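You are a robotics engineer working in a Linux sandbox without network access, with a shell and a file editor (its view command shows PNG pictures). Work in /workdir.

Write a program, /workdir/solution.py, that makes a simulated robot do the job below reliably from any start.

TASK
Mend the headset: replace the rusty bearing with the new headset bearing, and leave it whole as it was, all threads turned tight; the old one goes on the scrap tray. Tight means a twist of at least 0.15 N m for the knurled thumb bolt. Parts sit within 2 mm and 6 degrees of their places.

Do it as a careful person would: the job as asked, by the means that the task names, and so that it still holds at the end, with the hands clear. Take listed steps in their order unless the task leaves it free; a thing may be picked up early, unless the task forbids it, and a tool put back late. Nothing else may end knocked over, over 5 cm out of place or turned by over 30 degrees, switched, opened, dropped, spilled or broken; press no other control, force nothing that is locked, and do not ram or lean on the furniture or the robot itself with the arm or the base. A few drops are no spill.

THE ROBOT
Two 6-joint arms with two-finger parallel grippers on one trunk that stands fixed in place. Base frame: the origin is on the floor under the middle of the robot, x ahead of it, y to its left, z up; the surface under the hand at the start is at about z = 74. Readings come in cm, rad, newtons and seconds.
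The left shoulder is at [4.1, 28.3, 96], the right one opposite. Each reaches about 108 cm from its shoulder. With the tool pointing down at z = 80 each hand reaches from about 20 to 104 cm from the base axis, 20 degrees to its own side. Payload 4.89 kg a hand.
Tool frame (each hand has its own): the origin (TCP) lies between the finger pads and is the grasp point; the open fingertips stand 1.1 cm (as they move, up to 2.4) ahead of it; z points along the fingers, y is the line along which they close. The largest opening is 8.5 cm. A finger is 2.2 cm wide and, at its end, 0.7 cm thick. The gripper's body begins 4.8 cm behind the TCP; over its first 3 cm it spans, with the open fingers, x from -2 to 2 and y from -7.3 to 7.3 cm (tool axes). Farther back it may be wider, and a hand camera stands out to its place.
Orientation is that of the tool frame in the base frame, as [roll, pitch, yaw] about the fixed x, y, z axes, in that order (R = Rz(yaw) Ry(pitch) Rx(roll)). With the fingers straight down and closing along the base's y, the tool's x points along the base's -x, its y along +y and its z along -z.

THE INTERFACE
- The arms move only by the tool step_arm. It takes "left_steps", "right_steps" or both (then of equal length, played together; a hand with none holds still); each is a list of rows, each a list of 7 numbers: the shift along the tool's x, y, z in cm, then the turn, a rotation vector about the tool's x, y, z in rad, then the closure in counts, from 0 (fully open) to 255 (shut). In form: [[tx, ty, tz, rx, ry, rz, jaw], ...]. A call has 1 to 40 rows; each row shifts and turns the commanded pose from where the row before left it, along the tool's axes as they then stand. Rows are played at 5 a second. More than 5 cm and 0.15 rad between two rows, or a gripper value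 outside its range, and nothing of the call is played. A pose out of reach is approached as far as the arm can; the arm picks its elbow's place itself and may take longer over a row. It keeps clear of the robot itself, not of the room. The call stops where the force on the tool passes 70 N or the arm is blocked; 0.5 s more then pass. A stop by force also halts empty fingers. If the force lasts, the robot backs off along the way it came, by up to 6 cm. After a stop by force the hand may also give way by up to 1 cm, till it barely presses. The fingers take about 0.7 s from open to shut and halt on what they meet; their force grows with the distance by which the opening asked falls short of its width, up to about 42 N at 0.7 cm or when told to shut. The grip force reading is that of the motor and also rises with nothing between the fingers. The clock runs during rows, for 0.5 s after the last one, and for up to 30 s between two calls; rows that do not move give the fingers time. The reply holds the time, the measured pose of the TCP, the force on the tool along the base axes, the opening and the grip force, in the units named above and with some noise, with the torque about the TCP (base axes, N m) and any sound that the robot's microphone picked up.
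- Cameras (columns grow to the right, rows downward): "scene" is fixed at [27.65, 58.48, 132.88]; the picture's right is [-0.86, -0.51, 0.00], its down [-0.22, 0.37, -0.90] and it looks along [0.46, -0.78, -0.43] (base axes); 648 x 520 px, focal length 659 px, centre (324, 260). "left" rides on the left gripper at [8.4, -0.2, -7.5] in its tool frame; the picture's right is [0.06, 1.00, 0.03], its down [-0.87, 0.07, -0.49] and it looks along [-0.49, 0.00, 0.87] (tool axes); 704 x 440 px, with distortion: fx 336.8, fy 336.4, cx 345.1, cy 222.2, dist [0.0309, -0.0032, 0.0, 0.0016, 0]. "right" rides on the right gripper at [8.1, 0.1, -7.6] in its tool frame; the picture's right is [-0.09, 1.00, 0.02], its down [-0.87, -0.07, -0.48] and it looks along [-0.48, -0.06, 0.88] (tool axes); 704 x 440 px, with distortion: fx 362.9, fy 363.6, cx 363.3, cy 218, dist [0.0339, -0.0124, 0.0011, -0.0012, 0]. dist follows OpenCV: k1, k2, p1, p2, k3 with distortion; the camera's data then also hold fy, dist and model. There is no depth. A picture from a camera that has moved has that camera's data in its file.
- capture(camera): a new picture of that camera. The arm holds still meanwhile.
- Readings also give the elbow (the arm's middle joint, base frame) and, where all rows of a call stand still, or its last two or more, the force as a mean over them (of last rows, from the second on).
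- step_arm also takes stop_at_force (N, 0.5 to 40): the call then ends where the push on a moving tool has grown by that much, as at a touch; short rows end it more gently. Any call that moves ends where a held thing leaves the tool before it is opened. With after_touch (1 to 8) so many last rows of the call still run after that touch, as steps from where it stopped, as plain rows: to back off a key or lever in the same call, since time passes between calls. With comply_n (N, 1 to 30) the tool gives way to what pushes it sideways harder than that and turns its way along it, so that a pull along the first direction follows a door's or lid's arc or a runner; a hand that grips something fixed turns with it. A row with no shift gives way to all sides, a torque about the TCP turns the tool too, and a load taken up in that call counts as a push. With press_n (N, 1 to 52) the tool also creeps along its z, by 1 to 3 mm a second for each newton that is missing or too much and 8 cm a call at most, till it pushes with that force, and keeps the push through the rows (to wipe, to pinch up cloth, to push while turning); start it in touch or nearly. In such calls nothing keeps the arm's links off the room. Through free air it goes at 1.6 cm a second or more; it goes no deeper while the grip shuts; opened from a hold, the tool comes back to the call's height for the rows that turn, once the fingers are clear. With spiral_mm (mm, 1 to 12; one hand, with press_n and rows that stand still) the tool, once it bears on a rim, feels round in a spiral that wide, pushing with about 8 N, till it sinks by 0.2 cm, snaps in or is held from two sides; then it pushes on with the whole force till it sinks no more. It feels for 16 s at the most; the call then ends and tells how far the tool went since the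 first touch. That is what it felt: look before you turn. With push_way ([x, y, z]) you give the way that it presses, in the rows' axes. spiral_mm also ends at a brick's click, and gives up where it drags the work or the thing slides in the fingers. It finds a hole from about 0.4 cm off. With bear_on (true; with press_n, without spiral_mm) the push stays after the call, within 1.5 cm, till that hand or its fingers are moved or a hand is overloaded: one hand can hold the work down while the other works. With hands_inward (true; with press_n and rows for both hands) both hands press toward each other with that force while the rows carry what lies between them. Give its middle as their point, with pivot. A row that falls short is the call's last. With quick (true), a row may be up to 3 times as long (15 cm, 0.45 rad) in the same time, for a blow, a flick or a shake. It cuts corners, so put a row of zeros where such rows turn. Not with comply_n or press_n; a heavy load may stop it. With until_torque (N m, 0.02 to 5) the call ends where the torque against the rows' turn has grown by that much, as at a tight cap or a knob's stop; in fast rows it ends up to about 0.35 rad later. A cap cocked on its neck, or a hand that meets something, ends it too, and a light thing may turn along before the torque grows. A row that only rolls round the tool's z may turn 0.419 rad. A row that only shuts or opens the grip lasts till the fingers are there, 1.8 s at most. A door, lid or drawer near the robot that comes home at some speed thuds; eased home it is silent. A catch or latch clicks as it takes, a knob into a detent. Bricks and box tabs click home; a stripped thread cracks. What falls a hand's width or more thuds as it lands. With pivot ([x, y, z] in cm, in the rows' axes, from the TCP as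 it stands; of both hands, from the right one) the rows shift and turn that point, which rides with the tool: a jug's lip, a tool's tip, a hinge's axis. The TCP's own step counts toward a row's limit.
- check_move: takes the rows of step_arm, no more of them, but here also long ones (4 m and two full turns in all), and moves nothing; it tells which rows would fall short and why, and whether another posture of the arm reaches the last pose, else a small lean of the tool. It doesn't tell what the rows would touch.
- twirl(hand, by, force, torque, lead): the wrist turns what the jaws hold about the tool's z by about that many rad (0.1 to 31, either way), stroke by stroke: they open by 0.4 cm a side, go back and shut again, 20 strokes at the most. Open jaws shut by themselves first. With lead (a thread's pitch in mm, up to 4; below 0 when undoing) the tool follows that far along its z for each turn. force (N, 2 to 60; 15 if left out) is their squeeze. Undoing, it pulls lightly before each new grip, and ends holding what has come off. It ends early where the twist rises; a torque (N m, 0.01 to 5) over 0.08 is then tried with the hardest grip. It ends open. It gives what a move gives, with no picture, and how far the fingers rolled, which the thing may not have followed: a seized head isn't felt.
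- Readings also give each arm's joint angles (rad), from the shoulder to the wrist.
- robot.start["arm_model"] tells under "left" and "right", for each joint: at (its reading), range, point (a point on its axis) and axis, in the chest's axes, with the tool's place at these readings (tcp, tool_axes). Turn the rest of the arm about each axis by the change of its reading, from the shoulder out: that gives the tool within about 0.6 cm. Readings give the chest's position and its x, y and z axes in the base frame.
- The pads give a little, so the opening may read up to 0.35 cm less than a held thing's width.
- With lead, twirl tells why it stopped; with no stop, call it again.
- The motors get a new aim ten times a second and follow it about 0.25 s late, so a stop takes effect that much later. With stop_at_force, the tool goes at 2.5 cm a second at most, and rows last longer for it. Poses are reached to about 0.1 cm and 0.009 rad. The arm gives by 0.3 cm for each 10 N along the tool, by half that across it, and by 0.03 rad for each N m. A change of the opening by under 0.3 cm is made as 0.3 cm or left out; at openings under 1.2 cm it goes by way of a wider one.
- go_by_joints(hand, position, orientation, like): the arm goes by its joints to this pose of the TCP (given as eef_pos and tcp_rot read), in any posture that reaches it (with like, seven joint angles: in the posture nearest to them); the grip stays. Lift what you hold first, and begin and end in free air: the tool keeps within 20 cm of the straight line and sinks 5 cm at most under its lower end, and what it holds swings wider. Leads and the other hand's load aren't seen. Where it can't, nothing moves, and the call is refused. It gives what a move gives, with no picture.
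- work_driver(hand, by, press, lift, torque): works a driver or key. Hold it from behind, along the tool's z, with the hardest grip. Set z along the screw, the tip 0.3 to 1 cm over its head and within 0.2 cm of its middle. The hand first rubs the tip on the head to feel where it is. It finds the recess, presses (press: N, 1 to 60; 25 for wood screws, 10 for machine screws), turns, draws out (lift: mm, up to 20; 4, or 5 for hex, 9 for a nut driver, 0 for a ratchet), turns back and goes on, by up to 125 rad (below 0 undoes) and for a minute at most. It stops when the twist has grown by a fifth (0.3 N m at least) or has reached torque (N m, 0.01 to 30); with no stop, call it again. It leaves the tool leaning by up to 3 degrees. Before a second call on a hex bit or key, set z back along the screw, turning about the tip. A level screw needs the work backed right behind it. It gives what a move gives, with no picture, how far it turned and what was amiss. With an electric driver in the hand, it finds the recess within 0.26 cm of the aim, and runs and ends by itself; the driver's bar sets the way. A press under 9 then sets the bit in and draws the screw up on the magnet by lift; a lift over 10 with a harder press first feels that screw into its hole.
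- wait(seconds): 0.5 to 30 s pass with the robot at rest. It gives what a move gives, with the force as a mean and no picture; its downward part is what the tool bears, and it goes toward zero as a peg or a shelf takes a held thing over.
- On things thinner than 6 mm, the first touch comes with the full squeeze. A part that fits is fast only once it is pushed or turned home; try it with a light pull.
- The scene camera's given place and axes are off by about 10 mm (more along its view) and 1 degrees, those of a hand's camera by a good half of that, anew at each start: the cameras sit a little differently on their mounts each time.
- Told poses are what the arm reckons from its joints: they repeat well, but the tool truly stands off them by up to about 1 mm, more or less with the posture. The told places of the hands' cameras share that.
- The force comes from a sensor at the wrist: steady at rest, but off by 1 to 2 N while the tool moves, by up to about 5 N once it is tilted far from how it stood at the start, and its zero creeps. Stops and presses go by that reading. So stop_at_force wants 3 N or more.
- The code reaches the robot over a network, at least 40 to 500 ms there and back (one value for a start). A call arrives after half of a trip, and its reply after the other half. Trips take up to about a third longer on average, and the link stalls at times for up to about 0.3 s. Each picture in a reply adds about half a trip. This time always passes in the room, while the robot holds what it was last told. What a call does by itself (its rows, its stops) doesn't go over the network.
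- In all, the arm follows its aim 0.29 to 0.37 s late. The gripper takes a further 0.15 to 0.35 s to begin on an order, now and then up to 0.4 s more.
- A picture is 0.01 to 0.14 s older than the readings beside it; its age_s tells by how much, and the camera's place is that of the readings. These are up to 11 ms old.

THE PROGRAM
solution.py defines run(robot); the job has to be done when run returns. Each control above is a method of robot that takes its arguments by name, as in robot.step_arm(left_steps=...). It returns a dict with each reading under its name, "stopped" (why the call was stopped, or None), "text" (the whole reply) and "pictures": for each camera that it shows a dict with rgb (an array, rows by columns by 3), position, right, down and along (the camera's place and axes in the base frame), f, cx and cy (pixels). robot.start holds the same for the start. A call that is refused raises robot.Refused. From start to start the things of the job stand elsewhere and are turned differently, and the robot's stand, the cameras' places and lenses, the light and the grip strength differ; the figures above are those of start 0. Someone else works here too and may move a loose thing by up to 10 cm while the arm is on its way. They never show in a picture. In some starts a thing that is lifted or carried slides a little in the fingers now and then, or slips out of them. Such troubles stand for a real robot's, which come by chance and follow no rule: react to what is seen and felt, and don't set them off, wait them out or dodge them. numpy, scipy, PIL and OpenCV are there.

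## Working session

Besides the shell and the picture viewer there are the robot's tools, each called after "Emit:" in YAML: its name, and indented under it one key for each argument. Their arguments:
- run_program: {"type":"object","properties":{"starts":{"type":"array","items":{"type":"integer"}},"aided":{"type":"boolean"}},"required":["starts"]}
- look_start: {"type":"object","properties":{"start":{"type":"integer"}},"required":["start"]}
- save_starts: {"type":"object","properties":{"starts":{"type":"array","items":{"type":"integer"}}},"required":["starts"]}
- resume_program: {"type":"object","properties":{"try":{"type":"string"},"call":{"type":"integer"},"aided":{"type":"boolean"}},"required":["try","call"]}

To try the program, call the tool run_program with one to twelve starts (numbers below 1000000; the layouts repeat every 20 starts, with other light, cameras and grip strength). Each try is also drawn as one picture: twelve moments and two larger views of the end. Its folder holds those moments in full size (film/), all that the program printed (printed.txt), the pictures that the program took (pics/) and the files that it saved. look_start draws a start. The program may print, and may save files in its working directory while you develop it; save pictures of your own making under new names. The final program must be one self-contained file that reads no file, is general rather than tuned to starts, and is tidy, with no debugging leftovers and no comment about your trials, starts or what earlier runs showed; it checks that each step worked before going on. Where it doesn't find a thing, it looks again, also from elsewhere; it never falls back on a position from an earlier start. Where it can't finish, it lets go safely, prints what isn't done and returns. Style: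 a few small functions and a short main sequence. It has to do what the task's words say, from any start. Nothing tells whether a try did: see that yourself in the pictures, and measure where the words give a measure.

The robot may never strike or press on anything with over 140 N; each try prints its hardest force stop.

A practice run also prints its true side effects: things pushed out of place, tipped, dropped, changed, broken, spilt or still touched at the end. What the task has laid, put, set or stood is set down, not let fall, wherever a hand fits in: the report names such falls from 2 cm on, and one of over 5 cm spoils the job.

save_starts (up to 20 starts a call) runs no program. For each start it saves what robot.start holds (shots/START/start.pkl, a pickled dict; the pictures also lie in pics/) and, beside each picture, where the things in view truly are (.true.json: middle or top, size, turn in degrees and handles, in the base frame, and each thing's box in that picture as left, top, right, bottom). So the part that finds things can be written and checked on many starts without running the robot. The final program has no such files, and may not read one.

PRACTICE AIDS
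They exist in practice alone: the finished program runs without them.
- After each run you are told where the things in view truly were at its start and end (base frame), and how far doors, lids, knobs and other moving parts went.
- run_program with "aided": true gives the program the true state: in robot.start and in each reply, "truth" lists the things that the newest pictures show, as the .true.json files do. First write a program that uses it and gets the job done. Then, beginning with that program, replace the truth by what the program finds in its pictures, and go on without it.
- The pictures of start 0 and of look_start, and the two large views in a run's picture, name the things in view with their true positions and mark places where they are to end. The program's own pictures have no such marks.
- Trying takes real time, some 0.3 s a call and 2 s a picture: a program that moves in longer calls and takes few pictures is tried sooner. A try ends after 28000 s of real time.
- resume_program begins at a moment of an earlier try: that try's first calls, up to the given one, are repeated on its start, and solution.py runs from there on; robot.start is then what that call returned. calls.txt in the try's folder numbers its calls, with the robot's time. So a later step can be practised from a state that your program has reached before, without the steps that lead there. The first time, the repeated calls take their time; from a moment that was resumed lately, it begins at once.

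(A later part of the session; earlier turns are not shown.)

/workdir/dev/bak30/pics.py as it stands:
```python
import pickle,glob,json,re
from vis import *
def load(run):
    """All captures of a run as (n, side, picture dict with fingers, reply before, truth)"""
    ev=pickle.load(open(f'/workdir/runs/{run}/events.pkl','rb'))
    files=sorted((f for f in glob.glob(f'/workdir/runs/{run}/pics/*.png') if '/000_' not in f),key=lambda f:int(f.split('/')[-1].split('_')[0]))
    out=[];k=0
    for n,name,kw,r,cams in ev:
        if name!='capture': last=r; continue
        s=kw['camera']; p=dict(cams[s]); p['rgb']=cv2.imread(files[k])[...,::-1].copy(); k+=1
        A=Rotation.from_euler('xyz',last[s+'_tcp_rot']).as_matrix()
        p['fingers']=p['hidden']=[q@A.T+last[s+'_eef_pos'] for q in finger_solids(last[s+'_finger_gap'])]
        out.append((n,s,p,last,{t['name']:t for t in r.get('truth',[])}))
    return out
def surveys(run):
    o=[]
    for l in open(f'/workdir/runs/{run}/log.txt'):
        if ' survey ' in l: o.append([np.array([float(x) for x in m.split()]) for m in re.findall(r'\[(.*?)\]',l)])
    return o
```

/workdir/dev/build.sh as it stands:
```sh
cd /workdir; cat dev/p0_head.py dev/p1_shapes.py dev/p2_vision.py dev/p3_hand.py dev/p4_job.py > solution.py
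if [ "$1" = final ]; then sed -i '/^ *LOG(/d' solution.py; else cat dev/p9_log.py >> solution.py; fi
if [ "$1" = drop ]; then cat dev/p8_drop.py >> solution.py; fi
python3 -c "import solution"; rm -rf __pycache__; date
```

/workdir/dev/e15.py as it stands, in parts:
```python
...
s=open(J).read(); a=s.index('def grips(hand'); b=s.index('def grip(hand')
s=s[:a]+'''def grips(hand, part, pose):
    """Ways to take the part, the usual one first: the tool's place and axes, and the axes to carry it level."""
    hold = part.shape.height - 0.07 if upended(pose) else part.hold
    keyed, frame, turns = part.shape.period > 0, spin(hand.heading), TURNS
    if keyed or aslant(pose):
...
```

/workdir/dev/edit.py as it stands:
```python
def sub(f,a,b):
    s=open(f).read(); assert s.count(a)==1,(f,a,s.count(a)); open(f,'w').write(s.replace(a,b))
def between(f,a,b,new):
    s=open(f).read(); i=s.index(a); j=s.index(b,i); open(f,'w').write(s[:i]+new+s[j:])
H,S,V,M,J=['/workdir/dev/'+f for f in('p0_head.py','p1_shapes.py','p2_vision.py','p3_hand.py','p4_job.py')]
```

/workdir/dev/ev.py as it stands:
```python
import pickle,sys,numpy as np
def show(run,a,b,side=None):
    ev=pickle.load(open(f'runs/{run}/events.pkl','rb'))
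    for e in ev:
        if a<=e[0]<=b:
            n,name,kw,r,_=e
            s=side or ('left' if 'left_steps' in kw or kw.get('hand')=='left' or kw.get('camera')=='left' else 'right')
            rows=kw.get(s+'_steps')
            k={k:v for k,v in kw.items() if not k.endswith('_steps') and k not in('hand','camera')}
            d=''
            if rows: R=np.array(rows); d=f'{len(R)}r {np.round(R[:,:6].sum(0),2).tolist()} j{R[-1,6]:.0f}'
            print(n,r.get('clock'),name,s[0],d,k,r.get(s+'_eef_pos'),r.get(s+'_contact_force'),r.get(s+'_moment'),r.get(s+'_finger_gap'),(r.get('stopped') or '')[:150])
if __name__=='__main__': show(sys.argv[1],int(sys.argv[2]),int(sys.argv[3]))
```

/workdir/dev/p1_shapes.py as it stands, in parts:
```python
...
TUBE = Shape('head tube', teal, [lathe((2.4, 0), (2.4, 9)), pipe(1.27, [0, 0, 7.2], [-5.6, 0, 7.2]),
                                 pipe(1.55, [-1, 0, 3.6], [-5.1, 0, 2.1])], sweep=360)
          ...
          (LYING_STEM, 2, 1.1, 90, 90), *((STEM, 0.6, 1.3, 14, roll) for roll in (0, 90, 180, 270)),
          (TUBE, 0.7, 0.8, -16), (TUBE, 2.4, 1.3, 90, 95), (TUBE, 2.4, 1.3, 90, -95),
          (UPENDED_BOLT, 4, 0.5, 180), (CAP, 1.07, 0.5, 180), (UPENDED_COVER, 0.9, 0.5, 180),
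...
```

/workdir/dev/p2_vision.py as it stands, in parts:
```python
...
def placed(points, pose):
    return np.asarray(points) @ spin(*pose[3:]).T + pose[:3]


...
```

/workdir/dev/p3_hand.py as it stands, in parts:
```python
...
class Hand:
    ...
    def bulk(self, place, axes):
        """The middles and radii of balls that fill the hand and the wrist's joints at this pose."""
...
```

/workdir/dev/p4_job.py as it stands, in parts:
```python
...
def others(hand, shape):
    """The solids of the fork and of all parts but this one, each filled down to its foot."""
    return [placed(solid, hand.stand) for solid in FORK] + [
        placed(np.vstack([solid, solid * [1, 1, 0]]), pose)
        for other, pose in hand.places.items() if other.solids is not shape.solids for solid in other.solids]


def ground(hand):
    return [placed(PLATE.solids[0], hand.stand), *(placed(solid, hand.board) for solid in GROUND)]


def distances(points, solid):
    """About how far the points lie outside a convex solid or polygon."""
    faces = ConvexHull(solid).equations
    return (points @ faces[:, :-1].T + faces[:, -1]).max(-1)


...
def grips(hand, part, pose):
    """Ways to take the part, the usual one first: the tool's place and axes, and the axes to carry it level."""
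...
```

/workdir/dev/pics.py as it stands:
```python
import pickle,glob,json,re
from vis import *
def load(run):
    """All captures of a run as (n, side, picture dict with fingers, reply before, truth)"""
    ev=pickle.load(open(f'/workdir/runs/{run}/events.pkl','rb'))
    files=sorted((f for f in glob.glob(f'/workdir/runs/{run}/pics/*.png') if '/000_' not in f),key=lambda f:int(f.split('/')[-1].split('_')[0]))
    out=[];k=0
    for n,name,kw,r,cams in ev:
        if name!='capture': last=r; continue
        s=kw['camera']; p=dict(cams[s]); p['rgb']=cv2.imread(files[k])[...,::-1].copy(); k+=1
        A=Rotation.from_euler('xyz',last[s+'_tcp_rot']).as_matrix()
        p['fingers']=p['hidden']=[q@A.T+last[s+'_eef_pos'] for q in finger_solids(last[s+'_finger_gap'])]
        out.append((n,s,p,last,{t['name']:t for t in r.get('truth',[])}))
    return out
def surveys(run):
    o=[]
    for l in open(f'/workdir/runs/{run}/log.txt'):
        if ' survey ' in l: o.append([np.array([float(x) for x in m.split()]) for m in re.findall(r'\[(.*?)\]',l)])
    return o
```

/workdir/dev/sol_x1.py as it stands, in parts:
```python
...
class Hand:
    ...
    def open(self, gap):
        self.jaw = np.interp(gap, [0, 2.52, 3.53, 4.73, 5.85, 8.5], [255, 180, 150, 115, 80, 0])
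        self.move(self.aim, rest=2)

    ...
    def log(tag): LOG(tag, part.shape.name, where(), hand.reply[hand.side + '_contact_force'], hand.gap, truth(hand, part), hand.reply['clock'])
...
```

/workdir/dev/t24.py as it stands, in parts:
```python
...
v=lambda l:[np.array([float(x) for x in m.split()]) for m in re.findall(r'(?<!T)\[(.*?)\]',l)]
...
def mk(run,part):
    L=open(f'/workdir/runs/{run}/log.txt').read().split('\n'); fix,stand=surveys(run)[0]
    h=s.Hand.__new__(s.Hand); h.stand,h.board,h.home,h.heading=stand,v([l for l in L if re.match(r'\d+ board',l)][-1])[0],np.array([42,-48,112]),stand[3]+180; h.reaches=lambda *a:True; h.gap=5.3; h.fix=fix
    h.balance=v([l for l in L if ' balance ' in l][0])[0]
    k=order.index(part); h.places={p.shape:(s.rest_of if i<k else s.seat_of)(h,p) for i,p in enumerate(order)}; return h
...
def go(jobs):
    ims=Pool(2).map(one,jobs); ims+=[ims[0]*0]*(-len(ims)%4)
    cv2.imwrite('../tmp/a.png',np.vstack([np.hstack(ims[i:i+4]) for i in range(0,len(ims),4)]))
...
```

Emit:
run_program:
  starts: [180,182,183,184,186,187,189,190,191,193,196,198]
  aided: true

```text
start 180: the program ran to its end; ended at 1093 s after 285 calls; force stops 0; side effects: none; picture: runs/032_start180/film.png
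truly, at the start (base frame, cm): headset bearing middle [82.9, 2.2, 77.0], turned 86.0 degrees; head tube middle [63.3, -5.4, 85.1], turned -105.0 degrees; bearing cover middle [62.9, -7.0, 90.0], turned -105.0 degrees; headset spacer middle [62.9, -7.1, 91.1], turned -105.0 degrees; handlebar stem middle [62.4, -9.1, 93.7], turned -105.0 degrees; top cap middle [62.9, -7.1, 95.6], turned -105.0 degrees; knurled thumb bolt middle [62.9, -7.0, 95.8], turned -105.0 degrees; scrap tray middle [95.1, 8.3, 75.9], turned -115.0 degrees; fork stand middle [62.9, -7.0, 85.6], turned -105.0 degrees
truly, at the end (base frame, cm): headset bearing middle [82.9, 2.2, 77.0], turned 86.0 degrees; head tube middle [55.6, -24.3, 79.9], turned -14.0 degrees; bearing cover middle [50.2, 5.7, 76.3], turned -105.0 degrees; headset spacer middle [49.8, -1.9, 76.4], turned -105.0 degrees; handlebar stem middle [60.6, -25.3, 77.8], turned -105.0 degrees; top cap middle [49.8, -10.5, 76.4], turned -105.0 degrees; knurled thumb bolt middle [70.1, -23.9, 78.3], turned 77.0 degrees; rusty bearing middle [62.9, -7.1, 80.8], turned -105.0 degrees; scrap tray middle [95.1, 8.3, 75.9], turned -115.0 degrees; yellow cycling jersey middle [64.1, -67.5, 78.1], its own corners (two of the hem, then the upper outer ends) [[66.1, -73.6, 74.8], [61.8, -68.3, 74.8], [66.0, -57.0, 74.8], [68.2, -65.3, 74.7]], the middle of its top edge [66.4, -66.1, 82.3], 17% lying open
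The headset is mended.

start 182: the program ran to its end; ended at 932 s after 229 calls; force stops 0; side effects: none; picture: runs/032_start182/film.png
truly, at the start (base frame, cm): headset bearing middle [80.9, 5.5, 76.2], turned 95.0 degrees; head tube middle [64.5, -8.1, 84.3], turned -91.0 degrees; bearing cover middle [64.5, -9.8, 89.2], turned -91.0 degrees; headset spacer middle [64.5, -9.8, 90.2], turned -91.0 degrees; handlebar stem middle [64.5, -12.0, 92.8], turned -91.0 degrees; top cap middle [64.5, -9.8, 94.8], turned -91.0 degrees; knurled thumb bolt middle [64.5, -9.8, 94.9], turned -91.0 degrees; scrap tray middle [96.4, 9.8, 75.1], turned -161.0 degrees; fork stand middle [64.5, -9.8, 84.8], turned -91.0 degrees
truly, at the end (base frame, cm): headset bearing middle [80.9, 5.5, 76.2], turned 95.0 degrees; head tube middle [54.7, -14.2, 77.9], turned -79.0 degrees; bearing cover middle [47.8, 3.9, 75.5], turned -91.0 degrees; headset spacer middle [48.2, -3.6, 75.6], turned -91.0 degrees; handlebar stem middle [61.4, -25.9, 77.0], turned -91.0 degrees; top cap middle [48.3, -12.3, 75.6], turned -85.0 degrees; knurled thumb bolt middle [70.5, -23.8, 77.5], turned -91.0 degrees; rusty bearing middle [64.5, -9.7, 80.0], turned -79.0 degrees; scrap tray middle [96.4, 9.8, 75.1], turned -161.0 degrees
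The headset is mended.

start 183: the program ran to its end; ended at 1573 s after 405 calls; force stops 0; side effects: none; picture: runs/032_start183/film.png
truly, at the start (base frame, cm): headset bearing middle [76.1, 0.6, 76.9], turned 95.0 degrees; head tube middle [60.7, -10.5, 85.0], turned -85.0 degrees; bearing cover middle [60.9, -12.1, 89.9], turned -85.0 degrees; headset spacer middle [60.9, -12.1, 91.0], turned -85.0 degrees; handlebar stem middle [61.1, -14.3, 93.6], turned -85.0 degrees; top cap middle [60.9, -12.1, 95.5], turned -85.0 degrees; knurled thumb bolt middle [60.9, -12.1, 95.7], turned -85.0 degrees; scrap tray middle [79.9, 16.0, 75.8], turned 110.0 degrees; fork stand middle [60.9, -12.1, 85.5], turned -85.0 degrees; headset board middle [57.1, -13.7, 76.6], turned -82.0 degrees
truly, at the end (base frame, cm): headset bearing middle [76.1, 0.6, 76.9], turned 95.0 degrees; head tube middle [56.5, -21.8, 78.3], turned -62.0 degrees; bearing cover middle [43.9, -1.6, 76.2], turned -85.0 degrees; headset spacer middle [44.4, -9.1, 76.3], turned -85.0 degrees; handlebar stem middle [58.5, -31.0, 77.7], turned -85.0 degrees; top cap middle [45.4, -16.1, 76.3], turned -91.0 degrees; knurled thumb bolt middle [67.2, -28.6, 78.2], turned -83.0 degrees; rusty bearing middle [60.9, -12.1, 80.7], turned -85.0 degrees; scrap tray middle [79.9, 16.0, 75.8], turned 110.0 degrees
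The headset is mended.

start 184: the program ran to its end; ended at 2099 s after 404 calls; force stops 0; side effects: none; picture: runs/032_start184/film.png
truly, at the start (base frame, cm): headset bearing middle [72.0, 3.9, 75.9], turned 88.0 degrees; head tube middle [51.2, -9.0, 84.0], turned -109.0 degrees; bearing cover middle [50.7, -10.6, 89.0], turned -109.0 degrees; headset spacer middle [50.7, -10.6, 90.0], turned -109.0 degrees; handlebar stem middle [50.0, -12.6, 92.6], turned -109.0 degrees; top cap middle [50.7, -10.6, 94.6], turned -109.0 degrees; knurled thumb bolt middle [50.7, -10.6, 94.7], turned -109.0 degrees; scrap tray middle [85.4, 4.8, 74.9], turned -132.0 degrees; fork stand middle [50.7, -10.6, 84.6], turned -109.0 degrees; headset leaflet middle [83.2, -41.4, 86.8], turned -83.0 degrees
truly, at the end (base frame, cm): headset bearing middle [72.0, 3.9, 75.9], turned 88.0 degrees; head tube middle [43.6, -20.7, 79.1], turned -106.0 degrees; bearing cover middle [37.8, 5.1, 75.2], turned -107.0 degrees; headset spacer middle [37.7, -0.8, 75.4], turned -113.0 degrees; handlebar stem middle [46.7, -25.3, 76.8], turned -108.0 degrees; top cap middle [37.4, -9.0, 75.3], turned -108.0 degrees; knurled thumb bolt middle [55.9, -24.9, 77.3], turned 74.0 degrees; rusty bearing middle [50.7, -10.6, 79.7], turned -108.0 degrees; scrap tray middle [85.4, 4.8, 74.9], turned -132.0 degrees; yellow cycling jersey middle [56.0, -66.5, 77.1], its own corners (two of the hem, then the upper outer ends) [[58.3, -72.6, 73.7], [53.7, -67.4, 73.7], [57.4, -55.9, 73.7], [60.0, -64.2, 73.7]], the middle of its top edge [58.2, -65.0, 81.2], 17% lying open
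The headset is mended.

start 186: the program ran to its end; ended at 1210 s after 377 calls; force stops 0; side effects: none; picture: runs/032_start186/film.png
truly, at the start (base frame, cm): headset bearing middle [79.0, -1.5, 77.2], turned 93.0 degrees; head tube middle [60.8, -8.9, 85.3], turned -92.0 degrees; bearing cover middle [60.8, -10.6, 90.2], turned -92.0 degrees; headset spacer middle [60.8, -10.6, 91.3], turned -92.0 degrees; handlebar stem middle [60.7, -12.7, 93.9], turned -92.0 degrees; top cap middle [60.8, -10.6, 95.8], turned -92.0 degrees; knurled thumb bolt middle [60.8, -10.6, 96.0], turned -92.0 degrees; scrap tray middle [91.6, 12.5, 76.2], turned -124.0 degrees
truly, at the end (base frame, cm): headset bearing middle [79.0, -1.5, 77.2], turned 93.0 degrees; head tube middle [50.0, -31.0, 80.6], turned -93.0 degrees; bearing cover middle [44.5, -1.5, 76.5], turned -93.0 degrees; headset spacer middle [45.0, -9.0, 76.7], turned -92.0 degrees; handlebar stem middle [59.9, -30.6, 78.1], turned -88.0 degrees; top cap middle [46.2, -17.5, 76.6], turned -92.0 degrees; knurled thumb bolt middle [68.0, -28.5, 78.6], turned -92.0 degrees; rusty bearing middle [60.8, -10.6, 81.0], turned -92.0 degrees; scrap tray middle [91.6, 12.5, 76.2], turned -124.0 degrees
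The headset is mended.

start 187: the program ran to its end; ended at 989 s after 273 calls; force stops 0; side effects: none; picture: runs/032_start187/film.png
truly, at the start (base frame, cm): headset bearing middle [76.4, -1.6, 77.3], turned 90.0 degrees; head tube middle [58.9, -8.6, 85.3], turned -64.0 degrees; bearing cover middle [59.6, -10.1, 90.3], turned -64.0 degrees; headset spacer middle [59.6, -10.1, 91.3], turned -64.0 degrees; handlebar stem middle [60.6, -12.0, 93.9], turned -64.0 degrees; top cap middle [59.6, -10.1, 95.9], turned -64.0 degrees; knurled thumb bolt middle [59.6, -10.1, 96.0], turned -64.0 degrees; scrap tray middle [91.0, 6.7, 76.2], turned -42.0 degrees
truly, at the end (base frame, cm): headset bearing middle [76.4, -1.6, 77.3], turned 90.0 degrees; head tube middle [58.4, -21.0, 78.7], turned -41.0 degrees; bearing cover middle [43.0, -1.7, 76.5], turned -64.0 degrees; headset spacer middle [43.9, -9.2, 76.7], turned -64.0 degrees; handlebar stem middle [60.7, -31.8, 78.1], turned -51.0 degrees; top cap middle [45.5, -17.6, 76.6], turned -64.0 degrees; knurled thumb bolt middle [67.8, -27.6, 78.6], turned 118.0 degrees; rusty bearing middle [59.6, -10.1, 81.0], turned -64.0 degrees; scrap tray middle [91.0, 6.7, 76.2], turned -42.0 degrees
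The headset is mended.

start 189: the program ran to its end; ended at 1301 s after 268 calls; force stops 0; side effects: head tube on the floor; picture: runs/032_start189/film.png
truly, at the start (base frame, cm): headset bearing middle [72.0, 10.9, 77.2], turned 90.0 degrees; head tube middle [54.8, -2.4, 85.3], turned -106.0 degrees; bearing cover middle [54.3, -4.0, 90.2], turned -106.0 degrees; headset spacer middle [54.3, -4.0, 91.3], turned -106.0 degrees; handlebar stem middle [53.7, -6.1, 93.9], turned -106.0 degrees; top cap middle [54.3, -4.1, 95.8], turned -106.0 degrees; knurled thumb bolt middle [54.3, -4.0, 96.0], turned -106.0 degrees; scrap tray middle [86.3, 14.6, 76.1], turned -135.0 degrees
truly, at the end (base frame, cm): headset bearing middle [72.0, 10.9, 77.2], turned 90.0 degrees; head tube middle [40.7, -25.2, 4.8], turned 129.0 degrees; bearing cover middle [40.6, 12.5, 76.5], turned -107.0 degrees; headset spacer middle [39.7, 5.1, 76.6], turned -172.0 degrees; handlebar stem middle [48.9, -19.2, 78.0], turned -106.0 degrees; top cap middle [42.4, 0.2, 76.6], turned -140.0 degrees; knurled thumb bolt middle [58.4, -18.5, 78.5], turned 75.0 degrees; rusty bearing middle [54.3, -4.1, 81.0], turned -106.0 degrees; scrap tray middle [86.3, 14.6, 76.1], turned -135.0 degrees; yellow cycling jersey middle [58.5, -60.0, 78.3], its own corners (two of the hem, then the upper outer ends) [[61.0, -66.0, 75.0], [56.3, -60.9, 75.0], [59.6, -49.4, 75.0], [62.4, -57.5, 74.9]], the middle of its top edge [60.6, -58.4, 82.5], 17% lying open
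The headset is mended.

start 190: the program ran to its end; ended at 1443 s after 266 calls; force stops 0; side effects: head tube on the floor; picture: runs/032_start190/film.png
truly, at the start (base frame, cm): headset bearing middle [87.7, 0.6, 76.6], turned 88.0 degrees; head tube middle [69.6, -9.2, 84.6], turned -74.0 degrees; bearing cover middle [70.0, -10.8, 89.6], turned -74.0 degrees; headset spacer middle [70.0, -10.8, 90.6], turned -74.0 degrees; handlebar stem middle [70.6, -12.8, 93.2], turned -74.0 degrees; top cap middle [70.0, -10.8, 95.2], turned -74.0 degrees; knurled thumb bolt middle [70.0, -10.8, 95.3], turned -74.0 degrees; scrap tray middle [98.4, 9.7, 75.5], turned 92.0 degrees
truly, at the end (base frame, cm): headset bearing middle [87.7, 0.6, 76.6], turned 88.0 degrees; head tube middle [-10.8, -61.7, 2.3], turned -106.0 degrees; bearing cover middle [55.1, 1.1, 75.8], turned -74.0 degrees; headset spacer middle [54.7, -6.4, 76.0], turned -74.0 degrees; handlebar stem middle [66.6, -29.9, 77.4], turned -74.0 degrees; top cap middle [54.8, -15.0, 75.9], turned -74.0 degrees; knurled thumb bolt middle [75.0, -28.7, 77.9], turned 107.0 degrees; rusty bearing middle [70.0, -10.8, 80.3], turned -74.0 degrees; scrap tray middle [98.4, 9.7, 75.5], turned 92.0 degrees
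The headset is mended.

start 191: the program ran to its end; ended at 950 s after 202 calls; force stops 0; side effects: head tube on the floor; picture: runs/032_start191/film.png
truly, at the start (base frame, cm): headset bearing middle [82.1, 10.8, 75.7], turned 97.0 degrees; head tube middle [65.0, -6.7, 83.8], turned -66.0 degrees; bearing cover middle [65.7, -8.3, 88.7], turned -66.0 degrees; headset spacer middle [65.7, -8.3, 89.8], turned -66.0 degrees; handlebar stem middle [66.6, -10.2, 92.4], turned -66.0 degrees; top cap middle [65.7, -8.3, 94.3], turned -66.0 degrees; knurled thumb bolt middle [65.7, -8.3, 94.5], turned -66.0 degrees; scrap tray middle [91.3, 11.9, 74.6], turned 116.0 degrees
truly, at the end (base frame, cm): headset bearing middle [82.1, 10.8, 75.7], turned 97.0 degrees; head tube middle [54.7, -65.3, 1.5], turned -102.0 degrees; bearing cover middle [49.4, 6.6, 75.0], turned -66.0 degrees; headset spacer middle [49.8, -0.9, 75.1], turned -66.0 degrees; handlebar stem middle [64.0, -23.1, 76.5], turned -67.0 degrees; top cap middle [50.5, -9.2, 75.1], turned -67.0 degrees; knurled thumb bolt middle [72.1, -21.1, 77.0], turned -65.0 degrees; rusty bearing middle [65.7, -8.3, 79.5], turned -66.0 degrees; scrap tray middle [91.3, 11.9, 74.6], turned 116.0 degrees
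The headset is mended.

start 193: the program ran to its end; ended at 1589 s after 420 calls; force stops 0; side effects: none; picture: runs/032_start193/film.png
truly, at the start (base frame, cm): headset bearing middle [79.7, 6.4, 76.8], turned 94.0 degrees; head tube middle [62.8, -4.9, 84.9], turned -106.0 degrees; bearing cover middle [62.3, -6.4, 89.8], turned -106.0 degrees; headset spacer middle [62.3, -6.4, 90.9], turned -106.0 degrees; handlebar stem middle [61.7, -8.5, 93.5], turned -106.0 degrees; top cap middle [62.3, -6.5, 95.4], turned -106.0 degrees; knurled thumb bolt middle [62.3, -6.4, 95.6], turned -106.0 degrees; scrap tray middle [91.6, 11.9, 75.8], turned 135.0 degrees; fork stand middle [62.3, -6.4, 85.5], turned -106.0 degrees
truly, at the end (base frame, cm): headset bearing middle [79.7, 6.4, 76.8], turned 94.0 degrees; head tube middle [50.4, -23.6, 80.2], turned -108.0 degrees; bearing cover middle [47.9, 6.2, 76.1], turned -106.0 degrees; headset spacer middle [46.5, 0.8, 76.3], turned -126.0 degrees; handlebar stem middle [61.6, -24.8, 77.7], turned -59.0 degrees; top cap middle [47.6, -7.0, 76.2], turned -103.0 degrees; knurled thumb bolt middle [68.5, -23.1, 78.2], turned 74.0 degrees; rusty bearing middle [62.3, -6.4, 80.6], turned -107.0 degrees; scrap tray middle [91.6, 11.9, 75.8], turned 135.0 degrees
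The headset is mended.

start 196: the program ran to its end; ended at 1377 s after 364 calls; force stops 0; side effects: none; picture: runs/032_start196/film.png
truly, at the start (base frame, cm): headset bearing middle [86.6, 8.1, 77.2], turned 92.0 degrees; head tube middle [68.3, -5.9, 85.2], turned -103.0 degrees; bearing cover middle [67.9, -7.5, 90.2], turned -103.0 degrees; headset spacer middle [67.9, -7.5, 91.2], turned -103.0 degrees; handlebar stem middle [67.5, -9.6, 93.8], turned -103.0 degrees; top cap middle [67.9, -7.5, 95.8], turned -103.0 degrees; knurled thumb bolt middle [67.9, -7.5, 95.9], turned -103.0 degrees; scrap tray middle [99.7, 7.6, 76.1], turned 125.0 degrees; fork stand middle [67.9, -7.5, 85.8], turned -103.0 degrees
truly, at the end (base frame, cm): headset bearing middle [86.6, 8.1, 77.2], turned 92.0 degrees; head tube middle [58.8, -25.2, 79.9], turned -104.0 degrees; bearing cover middle [54.4, 7.5, 76.4], turned -102.0 degrees; headset spacer middle [53.8, 0.1, 76.6], turned -102.0 degrees; handlebar stem middle [64.6, -23.5, 78.0], turned -102.0 degrees; top cap middle [54.0, -8.5, 76.5], turned -103.0 degrees; knurled thumb bolt middle [74.1, -22.4, 78.5], turned -104.0 degrees; rusty bearing middle [68.0, -7.5, 80.9], turned -102.0 degrees; scrap tray middle [99.7, 7.6, 76.1], turned 125.0 degrees
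The headset is mended.

start 198: the program ran to its end; ended at 2097 s after 419 calls; force stops 0; side effects: head tube on the floor; picture: runs/032_start198/film.png
truly, at the start (base frame, cm): headset bearing middle [79.2, 7.6, 75.6], turned 85.0 degrees; head tube middle [59.0, -4.3, 83.6], turned -88.0 degrees; bearing cover middle [59.0, -6.0, 88.6], turned -88.0 degrees; headset spacer middle [59.0, -6.0, 89.6], turned -88.0 degrees; handlebar stem middle [59.1, -8.1, 92.2], turned -88.0 degrees; top cap middle [59.0, -6.0, 94.2], turned -88.0 degrees; knurled thumb bolt middle [59.0, -6.0, 94.3], turned -88.0 degrees; scrap tray middle [76.8, 24.6, 74.5], turned -95.0 degrees
truly, at the end (base frame, cm): headset bearing middle [79.2, 7.6, 75.6], turned 85.0 degrees; head tube middle [39.6, -0.9, 1.3], turned 170.0 degrees; bearing cover middle [44.2, 9.0, 74.8], turned -88.0 degrees; headset spacer middle [43.6, 1.6, 75.0], turned -88.0 degrees; handlebar stem middle [56.5, -20.9, 76.4], turned -100.0 degrees; top cap middle [43.7, -6.9, 74.9], turned -88.0 degrees; knurled thumb bolt middle [63.9, -20.8, 76.9], turned 92.0 degrees; rusty bearing middle [59.0, -6.0, 79.3], turned -88.0 degrees; scrap tray middle [76.8, 24.6, 74.5], turned -95.0 degrees
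The headset is mended.
```

```bash
cd /workdir; cat > dev/oc.sh <<'E'
for d in /workdir/runs/$1_*; do echo "== ${d##*_}"; grep "OUTCOME\|DROP\|LAID\|TROUBLE" $d/log.txt | sed 's/\[ *[0-9.]* *-[0-9.]* *[0-9.]* *-[0-9. ]*\]//; s/head tube//g; s/TROUBLE//; s/OUTCOME//; s/the //g' | awk '{k=$0; sub(/^[0-9]* /,"",k); if(k!=p) print; p=k}' | cut -c1-120; done
E
bash dev/oc.sh 032
```

```text
== start180
169 LAID  T[49.2,-19.1,78.0] y-133 t90
190   is not held straight T[48.8,-19.0,79.4] y-136 t91
224  laid  OK  T[52.0,-24.3,80.3] y-106 t0
240 DROP  33.52 T[55.6,-24.3,79.9] y-14 t90
245  there is no room for hand at  T[55.6,-24.3,79.9] y-14 t90
260   was not gripped T[55.6,-24.3,79.9] y-14 t90
266  there is no room for hand at  T[55.6,-24.3,79.9] y-14 t90
281  dropped  FAILED there is no room for hand at   T[55.6,-24.3,79.9] y-14 t90
== start182
186 DROP  33.62 T[54.7,-14.2,77.9] y-79 t102
198  there is no room for hand at  T[54.7,-14.2,77.9] y-79 t102
225  dropped  FAILED there is no room for hand at   T[54.7,-14.2,77.9] y-79 t102
== start183
169 LAID  T[41.6,-21.1,77.5] y-118 t101
183   is not held straight T[40.8,-20.9,78.8] y-119 t102
217  laid  OK  T[49.0,-31.1,80.2] y-85 t0
233 DROP  24.38 T[50.9,-28.7,80.3] y-84 t16
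244   is not held straight T[51.0,-28.8,81.7] y-84 t15
272  dropped  OK  T[49.0,-31.2,80.2] y-84 t0
288 DROP  29.31 T[48.1,-24.6,77.9] y-88 t90
310   is not held straight T[48.5,-24.7,79.4] y-85 t90
344  dropped  OK  T[49.1,-31.0,80.2] y-85 t0
362 LAID  T[56.5,-21.8,78.3] y-62 t90
374  there is no room for hand at  T[56.5,-21.8,78.3] y-62 t90
401  laid  FAILED there is no room for hand at   T[56.5,-21.8,78.3] y-62 t90
== start184
182 DROP  25.70 T[41.9,-39.4,75.7] y114 t90
233   is not held straight T[41.6,-39.5,77.1] y116 t90
256   is not held straight T[40.8,3.9,79.0] y-44 t82
290  dropped  OK  T[37.9,-23.1,79.3] y-109 t0
306 DROP  25.32 T[43.6,-20.7,79.1] y-106 t44
397   was not found T[43.6,-20.7,79.1] y-106 t44
400  dropped  FAILED  was not found  T[43.6,-20.7,79.1] y-106 t44
== start186
169 LAID  T[40.7,-24.3,77.4] y-135 t98
190   is not held straight T[40.5,-24.0,78.8] y-137 t101
224  laid  OK  T[50.0,-31.0,80.6] y-93 t0
240 DROP  33.39 T[55.7,-22.5,80.6] y-94 t0
265  dropped  OK  T[50.0,-30.9,80.6] y-92 t0
281 DROP  22.24 T[50.7,-31.8,80.6] y-91 t0
303  dropped  OK  T[50.1,-31.0,80.6] y-93 t0
321 LAID  T[54.0,-29.8,80.0] y-76 t56
342   is not held straight T[54.9,-30.7,81.7] y-75 t64
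373  laid  OK  T[50.0,-31.0,80.6] y-93 t0
== start187
169 LAID  T[52.5,-19.2,78.9] y-12 t79
190   is not held straight T[52.7,-18.8,80.5] y-8 t81
221  laid  OK  T[49.2,-31.1,80.6] y-64 t0
237 DROP  31.68 T[58.4,-21.0,78.7] y-41 t90
242  there is no room for hand at  T[58.4,-21.0,78.7] y-41 t90
269  dropped  FAILED there is no room for hand at   T[58.4,-21.0,78.7] y-41 t90
== start189
112  spacer slipped out of hand T[41.2,3.9,76.6] y-171 t180
185 LAID  T[40.7,-25.2,4.8] y139 t92
261   was not found T[40.7,-25.2,4.8] y129 t92
264  laid  FAILED  was not found  T[40.7,-25.2,4.8] y129 t92
== start190
169 LAID  T[56.3,-30.9,79.9] y-74 t0
207   slipped out of hand T[-10.8,-61.7,2.3] y-106 t90
260   was not found T[-10.8,-61.7,2.3] y-106 t90
262  laid  FAILED  was not found  T[-10.8,-61.7,2.3] y-106 t90
== start191
169 LAID  T[54.7,-65.3,1.5] y-102 t90
196   was not found T[54.7,-65.3,1.5] y-102 t90
198  laid  FAILED  was not found  T[54.7,-65.3,1.5] y-102 t90
== start193
169 LAID  T[42.5,-8.7,77.0] y-171 t90
190   is not held straight T[42.6,-8.4,78.5] y-169 t91
224  laid  OK  T[50.4,-23.8,80.2] y-106 t0
243 DROP  32.03 T[49.3,-0.8,78.5] y146 t91
264   is not held straight T[49.4,-0.1,80.1] y139 t94
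298  dropped  OK  T[50.6,-23.8,80.2] y-106 t0
314 DROP  23.34 T[51.7,-23.7,77.8] y-93 t90
328   is not held straight T[53.4,-24.9,79.2] y-70 t92
369  dropped  OK  T[50.6,-23.9,80.2] y-107 t0
387 LAID  T[51.7,-22.6,80.2] y-103 t0
416  laid  OK  T[50.4,-23.6,80.2] y-108 t0
== start196
181 LAID  T[58.8,-25.2,79.9] y-104 t57
202   was not gripped T[58.8,-25.2,79.9] y-104 t57
357   was not found T[58.8,-25.2,79.9] y-104 t57
360  laid  FAILED  was not found  T[58.8,-25.2,79.9] y-104 t57
== start198
169 LAID  T[46.6,-17.9,78.9] y-85 t0
183   was not gripped T[46.2,-21.8,76.5] y-62 t90
198   is not held straight T[48.2,-21.9,77.9] y-38 t90
232  laid  OK  T[45.3,-20.9,78.9] y-87 t0
248 DROP  29.36 T[44.9,-27.9,76.1] y80 t90
304   is not held straight T[45.5,-27.8,77.7] y73 t94
338  dropped  OK  T[45.4,-20.9,78.9] y-89 t0
354 DROP  23.59 T[39.6,-0.9,1.3] y170 t90
412   was not found T[39.6,-0.9,1.3] y170 t90
415  dropped  FAILED  was not found  T[39.6,-0.9,1.3] y170 t90
```

```bash
cd /workdir/dev && python3 - <<'E'
from edit import *
sub(S,"(TUBE, 2.4, 1.3, 90, 95), (TUBE, 2.4, 1.3, 90, -95)","*((TUBE, 2.3, 1.3, tilt, roll) for tilt in (50, 90) for roll in (95, -95))")
E
bash build.sh; cat > t26.py <<'E'
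from t24 import *
def room(h,shape,place,axes):
    b,r=h.bulk(place,axes); D=np.array([s.distances(b,x)-r for x in s.ground(h)+s.others(h,shape)]); i,j=np.unravel_index(D.argmin(),D.shape); return round(float(D.min()),1),f's{i}b{j}'
for st,n in((180,244),(182,197),(183,373),(187,241)):
    run=f'032_start{st}'; h=mk(run,s.HEAD_TUBE); h.gap=3.9
    l=[l for l in open(f'../runs/{run}/log.txt') if ' see 2.50' in l and int(l.split()[0])<=n+1][-1]
    p=max(v(l),key=lambda q:q[-1]); print(st,p); pose=p[:-1]; stub=s.placed([-4.6,0,7.4],pose); print(' stub-stand',stub-h.stand[:3])
    for dt in(75,90,105):
        print(' ',dt,sorted([room(h,s.TUBE,pl,a) for pl,a,_ in s.grips(h,s.TUBE_STUB,np.r_[stub,pose[3],pose[4]-dt,90])])[::-1][:3])
E
python3 t26.py; cat > t25.py <<'E'
from t24 import *
T='HEAD_TUBE'; jobs=[]
for run,n0 in(('031_start189',167),('032_start184',306),('032_start196',181),('032_start180',240)):
    C=[(n,l) for n,_,p,l,_ in load(run) if n>n0]
    n,l=C[0]; jobs.append((run,n,T,tuple(l['right_eef_pos'][:2]),2.5))
    n,l=[(n,l) for n,l in C[1:] if l['right_eef_pos'][2]<95][0]; jobs.append((run,n,T,tuple(l['right_eef_pos'][:2]),2.5))
go(jobs)
E
python3 t25.py | sed 's/\[[^]]* 0\.[0-4][0-9 ]*\]//g'; python3 ev.py 032_start190 200 207 | cut -c1-220; awk '$1>=169 && $1<=184' ../runs/032_start198/log.txt | cut -c1-300
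```

```text
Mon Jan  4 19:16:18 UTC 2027
180 [ 53.95 -21.22  77.8  -12.81  96.55 102.24   0.75]
 stub-stand [ -2.98 -20.16   0.19]
  75 [(-1.4, 's9b6'), (-1.4, 's9b6'), (-1.4, 's9b6')]
  90 [(-1.0, 's9b6'), (-1.0, 's9b6'), (-1.0, 's9b6')]
  105 [(-1.1, 's9b6'), (-1.1, 's9b6'), (-1.1, 's9b6')]
182 [  50.43  -16.63   76.1    16.42   79.93 -100.51    0.8 ]
 stub-stand [-8.19 -0.43  1.63]
  75 [(-0.2, 's0b1'), (-0.2, 's0b1'), (-0.3, 's0b4')]
  90 [(0.4, 's0b4'), (0.4, 's0b1'), (0.4, 's0b1')]
  105 [(0.3, 's2b5'), (0.3, 's2b5'), (0.3, 's2b4')]
183 [ 53.34 -25.35  78.12  28.22  91.45 -84.01   0.96]
 stub-stand [-3.19 -5.75  2.71]
  75 [(-0.8, 's6b11'), (-1.9, 's5b11'), (-2.0, 's6b11')]
  90 [(0.6, 's5b11'), (0.4, 's4b3'), (0.3, 's5b11')]
  105 [(0.5, 's0b4'), (0.4, 's11b7'), (0.4, 's0b4')]
187 [ 56.64 -25.43  78.32  48.57  90.99 -84.91   0.93]
 stub-stand [-1.52 -6.73  2.59]
  75 [(-0.9, 's6b11'), (-1.7, 's5b11'), (-1.8, 's5b3')]
  90 [(0.9, 's0b0'), (0.8, 's5b11'), (0.6, 's5b10')]
  105 [(0.3, 's0b4'), (0.3, 's0b4'), (0.2, 's11b7')]
031_start189 178 0 see 2.50 head tube     [ 41.52 -20.21 77.65 11.66 53.36 -114.49 0.97] [ 41.5 -20.96 78.7 46.98 114. 109.56 0.68] [ 47.84 -16.04 77.68 -133.37 66. -116.85 0.51]  41
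031_start189 171 0 see 2.50 head tube     [ 41.54 -20.22 77.7 11.54 54.07 -113.73 0.95] [ 41.45 -20.36 78. 29.19 99.86 114.35 0.8 ]   42
032_start184 310 0 see 2.50 head tube     [ 40.16 -22.64 76.16 8.22 43.68 -121.06 0.96] [ 39.8 -23.55 77.83 34.29 103.3 61.93 0.56]   37
032_start184 317 0 see 2.50 head tube     [ 40.14 -22.64 76.16 8.14 43.62 -121.06 0.98] [ 39.49 -23.85 77.83 38.53 94.64 133.57 0.58] [ 46.15 -18.62 76.9 -134.05 69.42 -113.09 0.58]  37
032_start196 185 0 see 2.50 head tube   [ 61.5 -14.27 78.62 -90.71 -10.46 0.51] [ 61.24 -15.2 78.94 -281.13 59.14 69.1 0.51] [ 54.56 -26.58 77.34 -2.81 56.06 -109.16 0.89] [ 61.45 -14.53 78.53 -281.5 66. 77.76 0.56] [ 54.12 -25.96 77.65 -10.22 71.4 -110.66 0.52]  37
032_start196 192 0 see 2.50 head tube   [ 70.73 -15.16 77.31 -81.11 -27.82 0.73]      38
032_start180 244 0 see 2.50 head tube         37
032_start180 250 0 see 2.50 head tube    [ 54.75 -27.84 77.1 -286.85 69.05 94.16 0.54]  [ 54.7 -28.63 78.9 -284.01 88.68 62.25 0.74] [ 56.84 -19.85 78.9 -103.76 89.07 -157.17 0.77]  37
169 LAID head tube T[46.6,-17.9,78.9] y-85 t0
173 see 2.50 head tube [  43.12  -22.1    74.28 -167.57    0.25] [ 46.69 -19.63  74.28 -55.28   0.54] [ 46.71 -19.58  74.18 -84.99  -0.98   0.97] [  47.14  -21.24   75.88 -258.13   95.2    64.26    0.3 ] [ 46.19 -22.37  77.48  81.71  89.91 -81.39   0.4 ] T[46.6,-17.9,78.9] y-85 t0
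181 grip head tube [ 3. -1.] [-0.03  0.03 -0.02]
182 hold head tube [ 0.03 -0.05 10.19] 0.00
183 TROUBLE the head tube was not gripped T[46.2,-21.8,76.5] y-62 t90Traceback (most recent call last):
  File "/workdir/dev/ev.py", line 13, in <module>
    if __name__=='__main__': show(sys.argv[1],int(sys.argv[2]),int(sys.argv[3]))
                             ~~~~^^^^^^^^^^^^^^^^^^^^^^^^^^^^^^^^^^^^^^^^^^^^^^^
  File "/workdir/dev/ev.py", line 3, in show
    ev=pickle.load(open(f'runs/{run}/events.pkl','rb'))
                   ~~~~^^^^^^^^^^^^^^^^^^^^^^^^^^^^^^^
FileNotFoundError: [Errno 2] No such file or directory: 'runs/032_start190/events.pkl'
```

View /workdir/tmp/a.png

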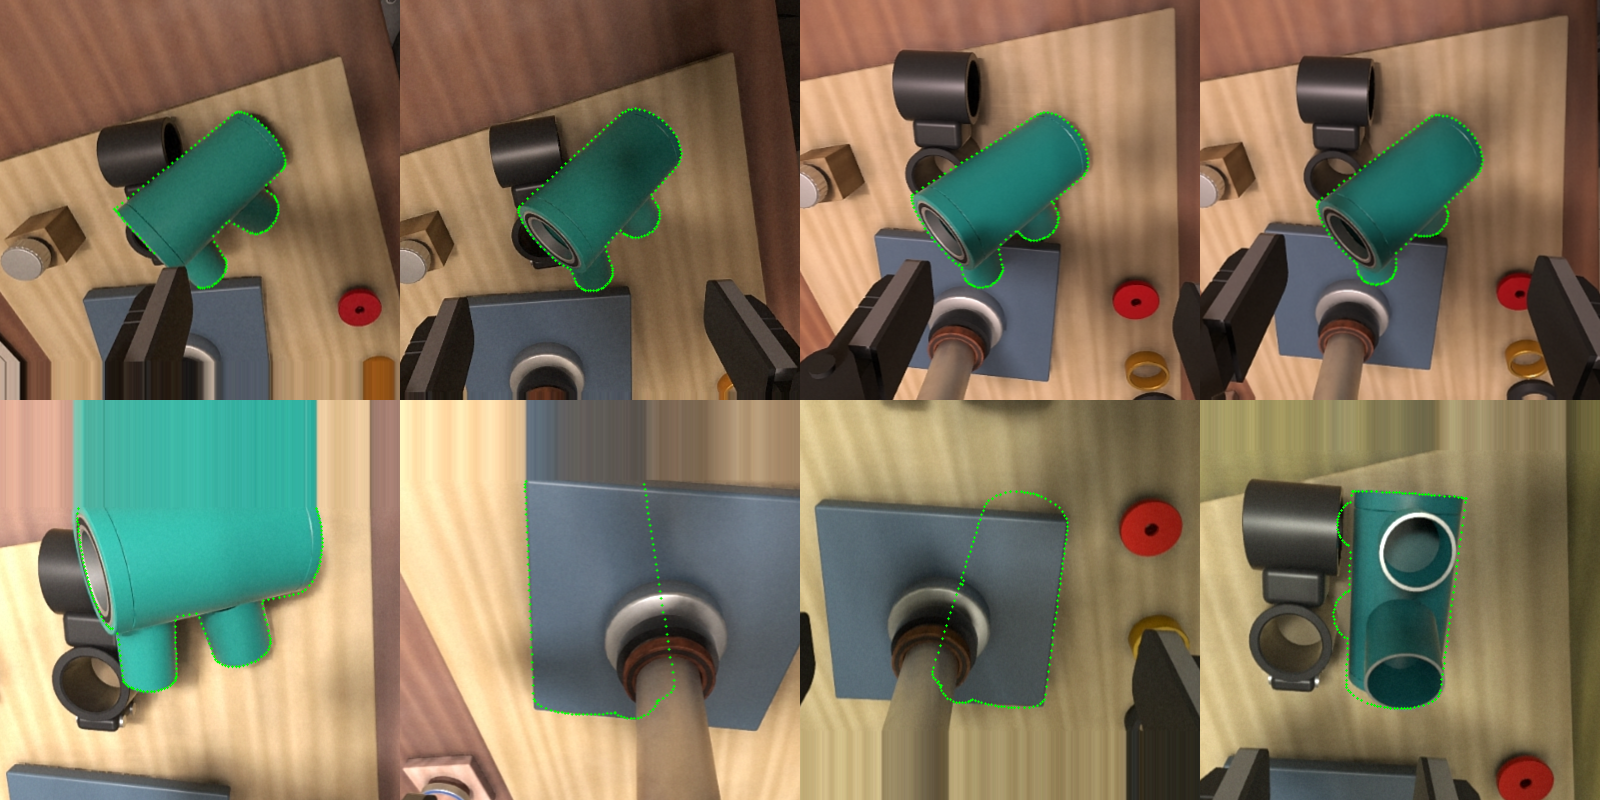

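```bash
cd /workdir; ls; ls dev; cat dev/build.sh; wc -l dev/p*.py
```

```text
dev
pics
runs
shots
solution.py
start0
tmp
bak27
bak29
bak30
base.py
build.sh
cam.py
e1.py
e10.py
e11.py
e12.py
e13.py
e14.py
e15.py
e16.py
e2.py
e3.py
e4.py
e5.py
e6.py
e7.py
e8.py
e9.py
edit.py
ev.py
oc.sh
old
old2
old3
p0_head.py
p1_shapes.py
p2_vision.py
p3_hand.py
p4_job.py
p7_lay.py
p8_drop.py
p9_log.py
pics.py
replay.py
resume.py
sheet.py
slides.py
slips.py
sol_010.py
sol_016.py
sol_022.py
sol_023.py
sol_024_final.py
sol_025.py
sol_030_final.py
sol_x1.py
t1.py
t10.py
t11.py
t12.py
t13.py
t14.py
t15.py
t16.py
t17.py
t18.py
t19.py
t2.py
t20.py
t21.py
t22.py
t23.py
t24.py
t25.py
t26.py
t3.py
t4.py
t5.py
t6.py
t7.py
t8.py
t9.py
tl.py
tr.py
vis.py
x1.py
cd /workdir; cat dev/p0_head.py dev/p1_shapes.py dev/p2_vision.py dev/p3_hand.py dev/p4_job.py > solution.py
if [ "$1" = final ]; then sed -i '/^ *LOG(/d' solution.py; else cat dev/p9_log.py >> solution.py; fi
if [ "$1" = drop ]; then cat dev/p8_drop.py >> solution.py; fi
python3 -c "import solution"; rm -rf __pycache__; date
   18 dev/p0_head.py
  155 dev/p1_shapes.py
  189 dev/p2_vision.py
  157 dev/p3_hand.py
  515 dev/p4_job.py
   49 dev/p7_lay.py
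   30 dev/p8_drop.py
   33 dev/p9_log.py
   19 dev/pics.py
 1165 total
```

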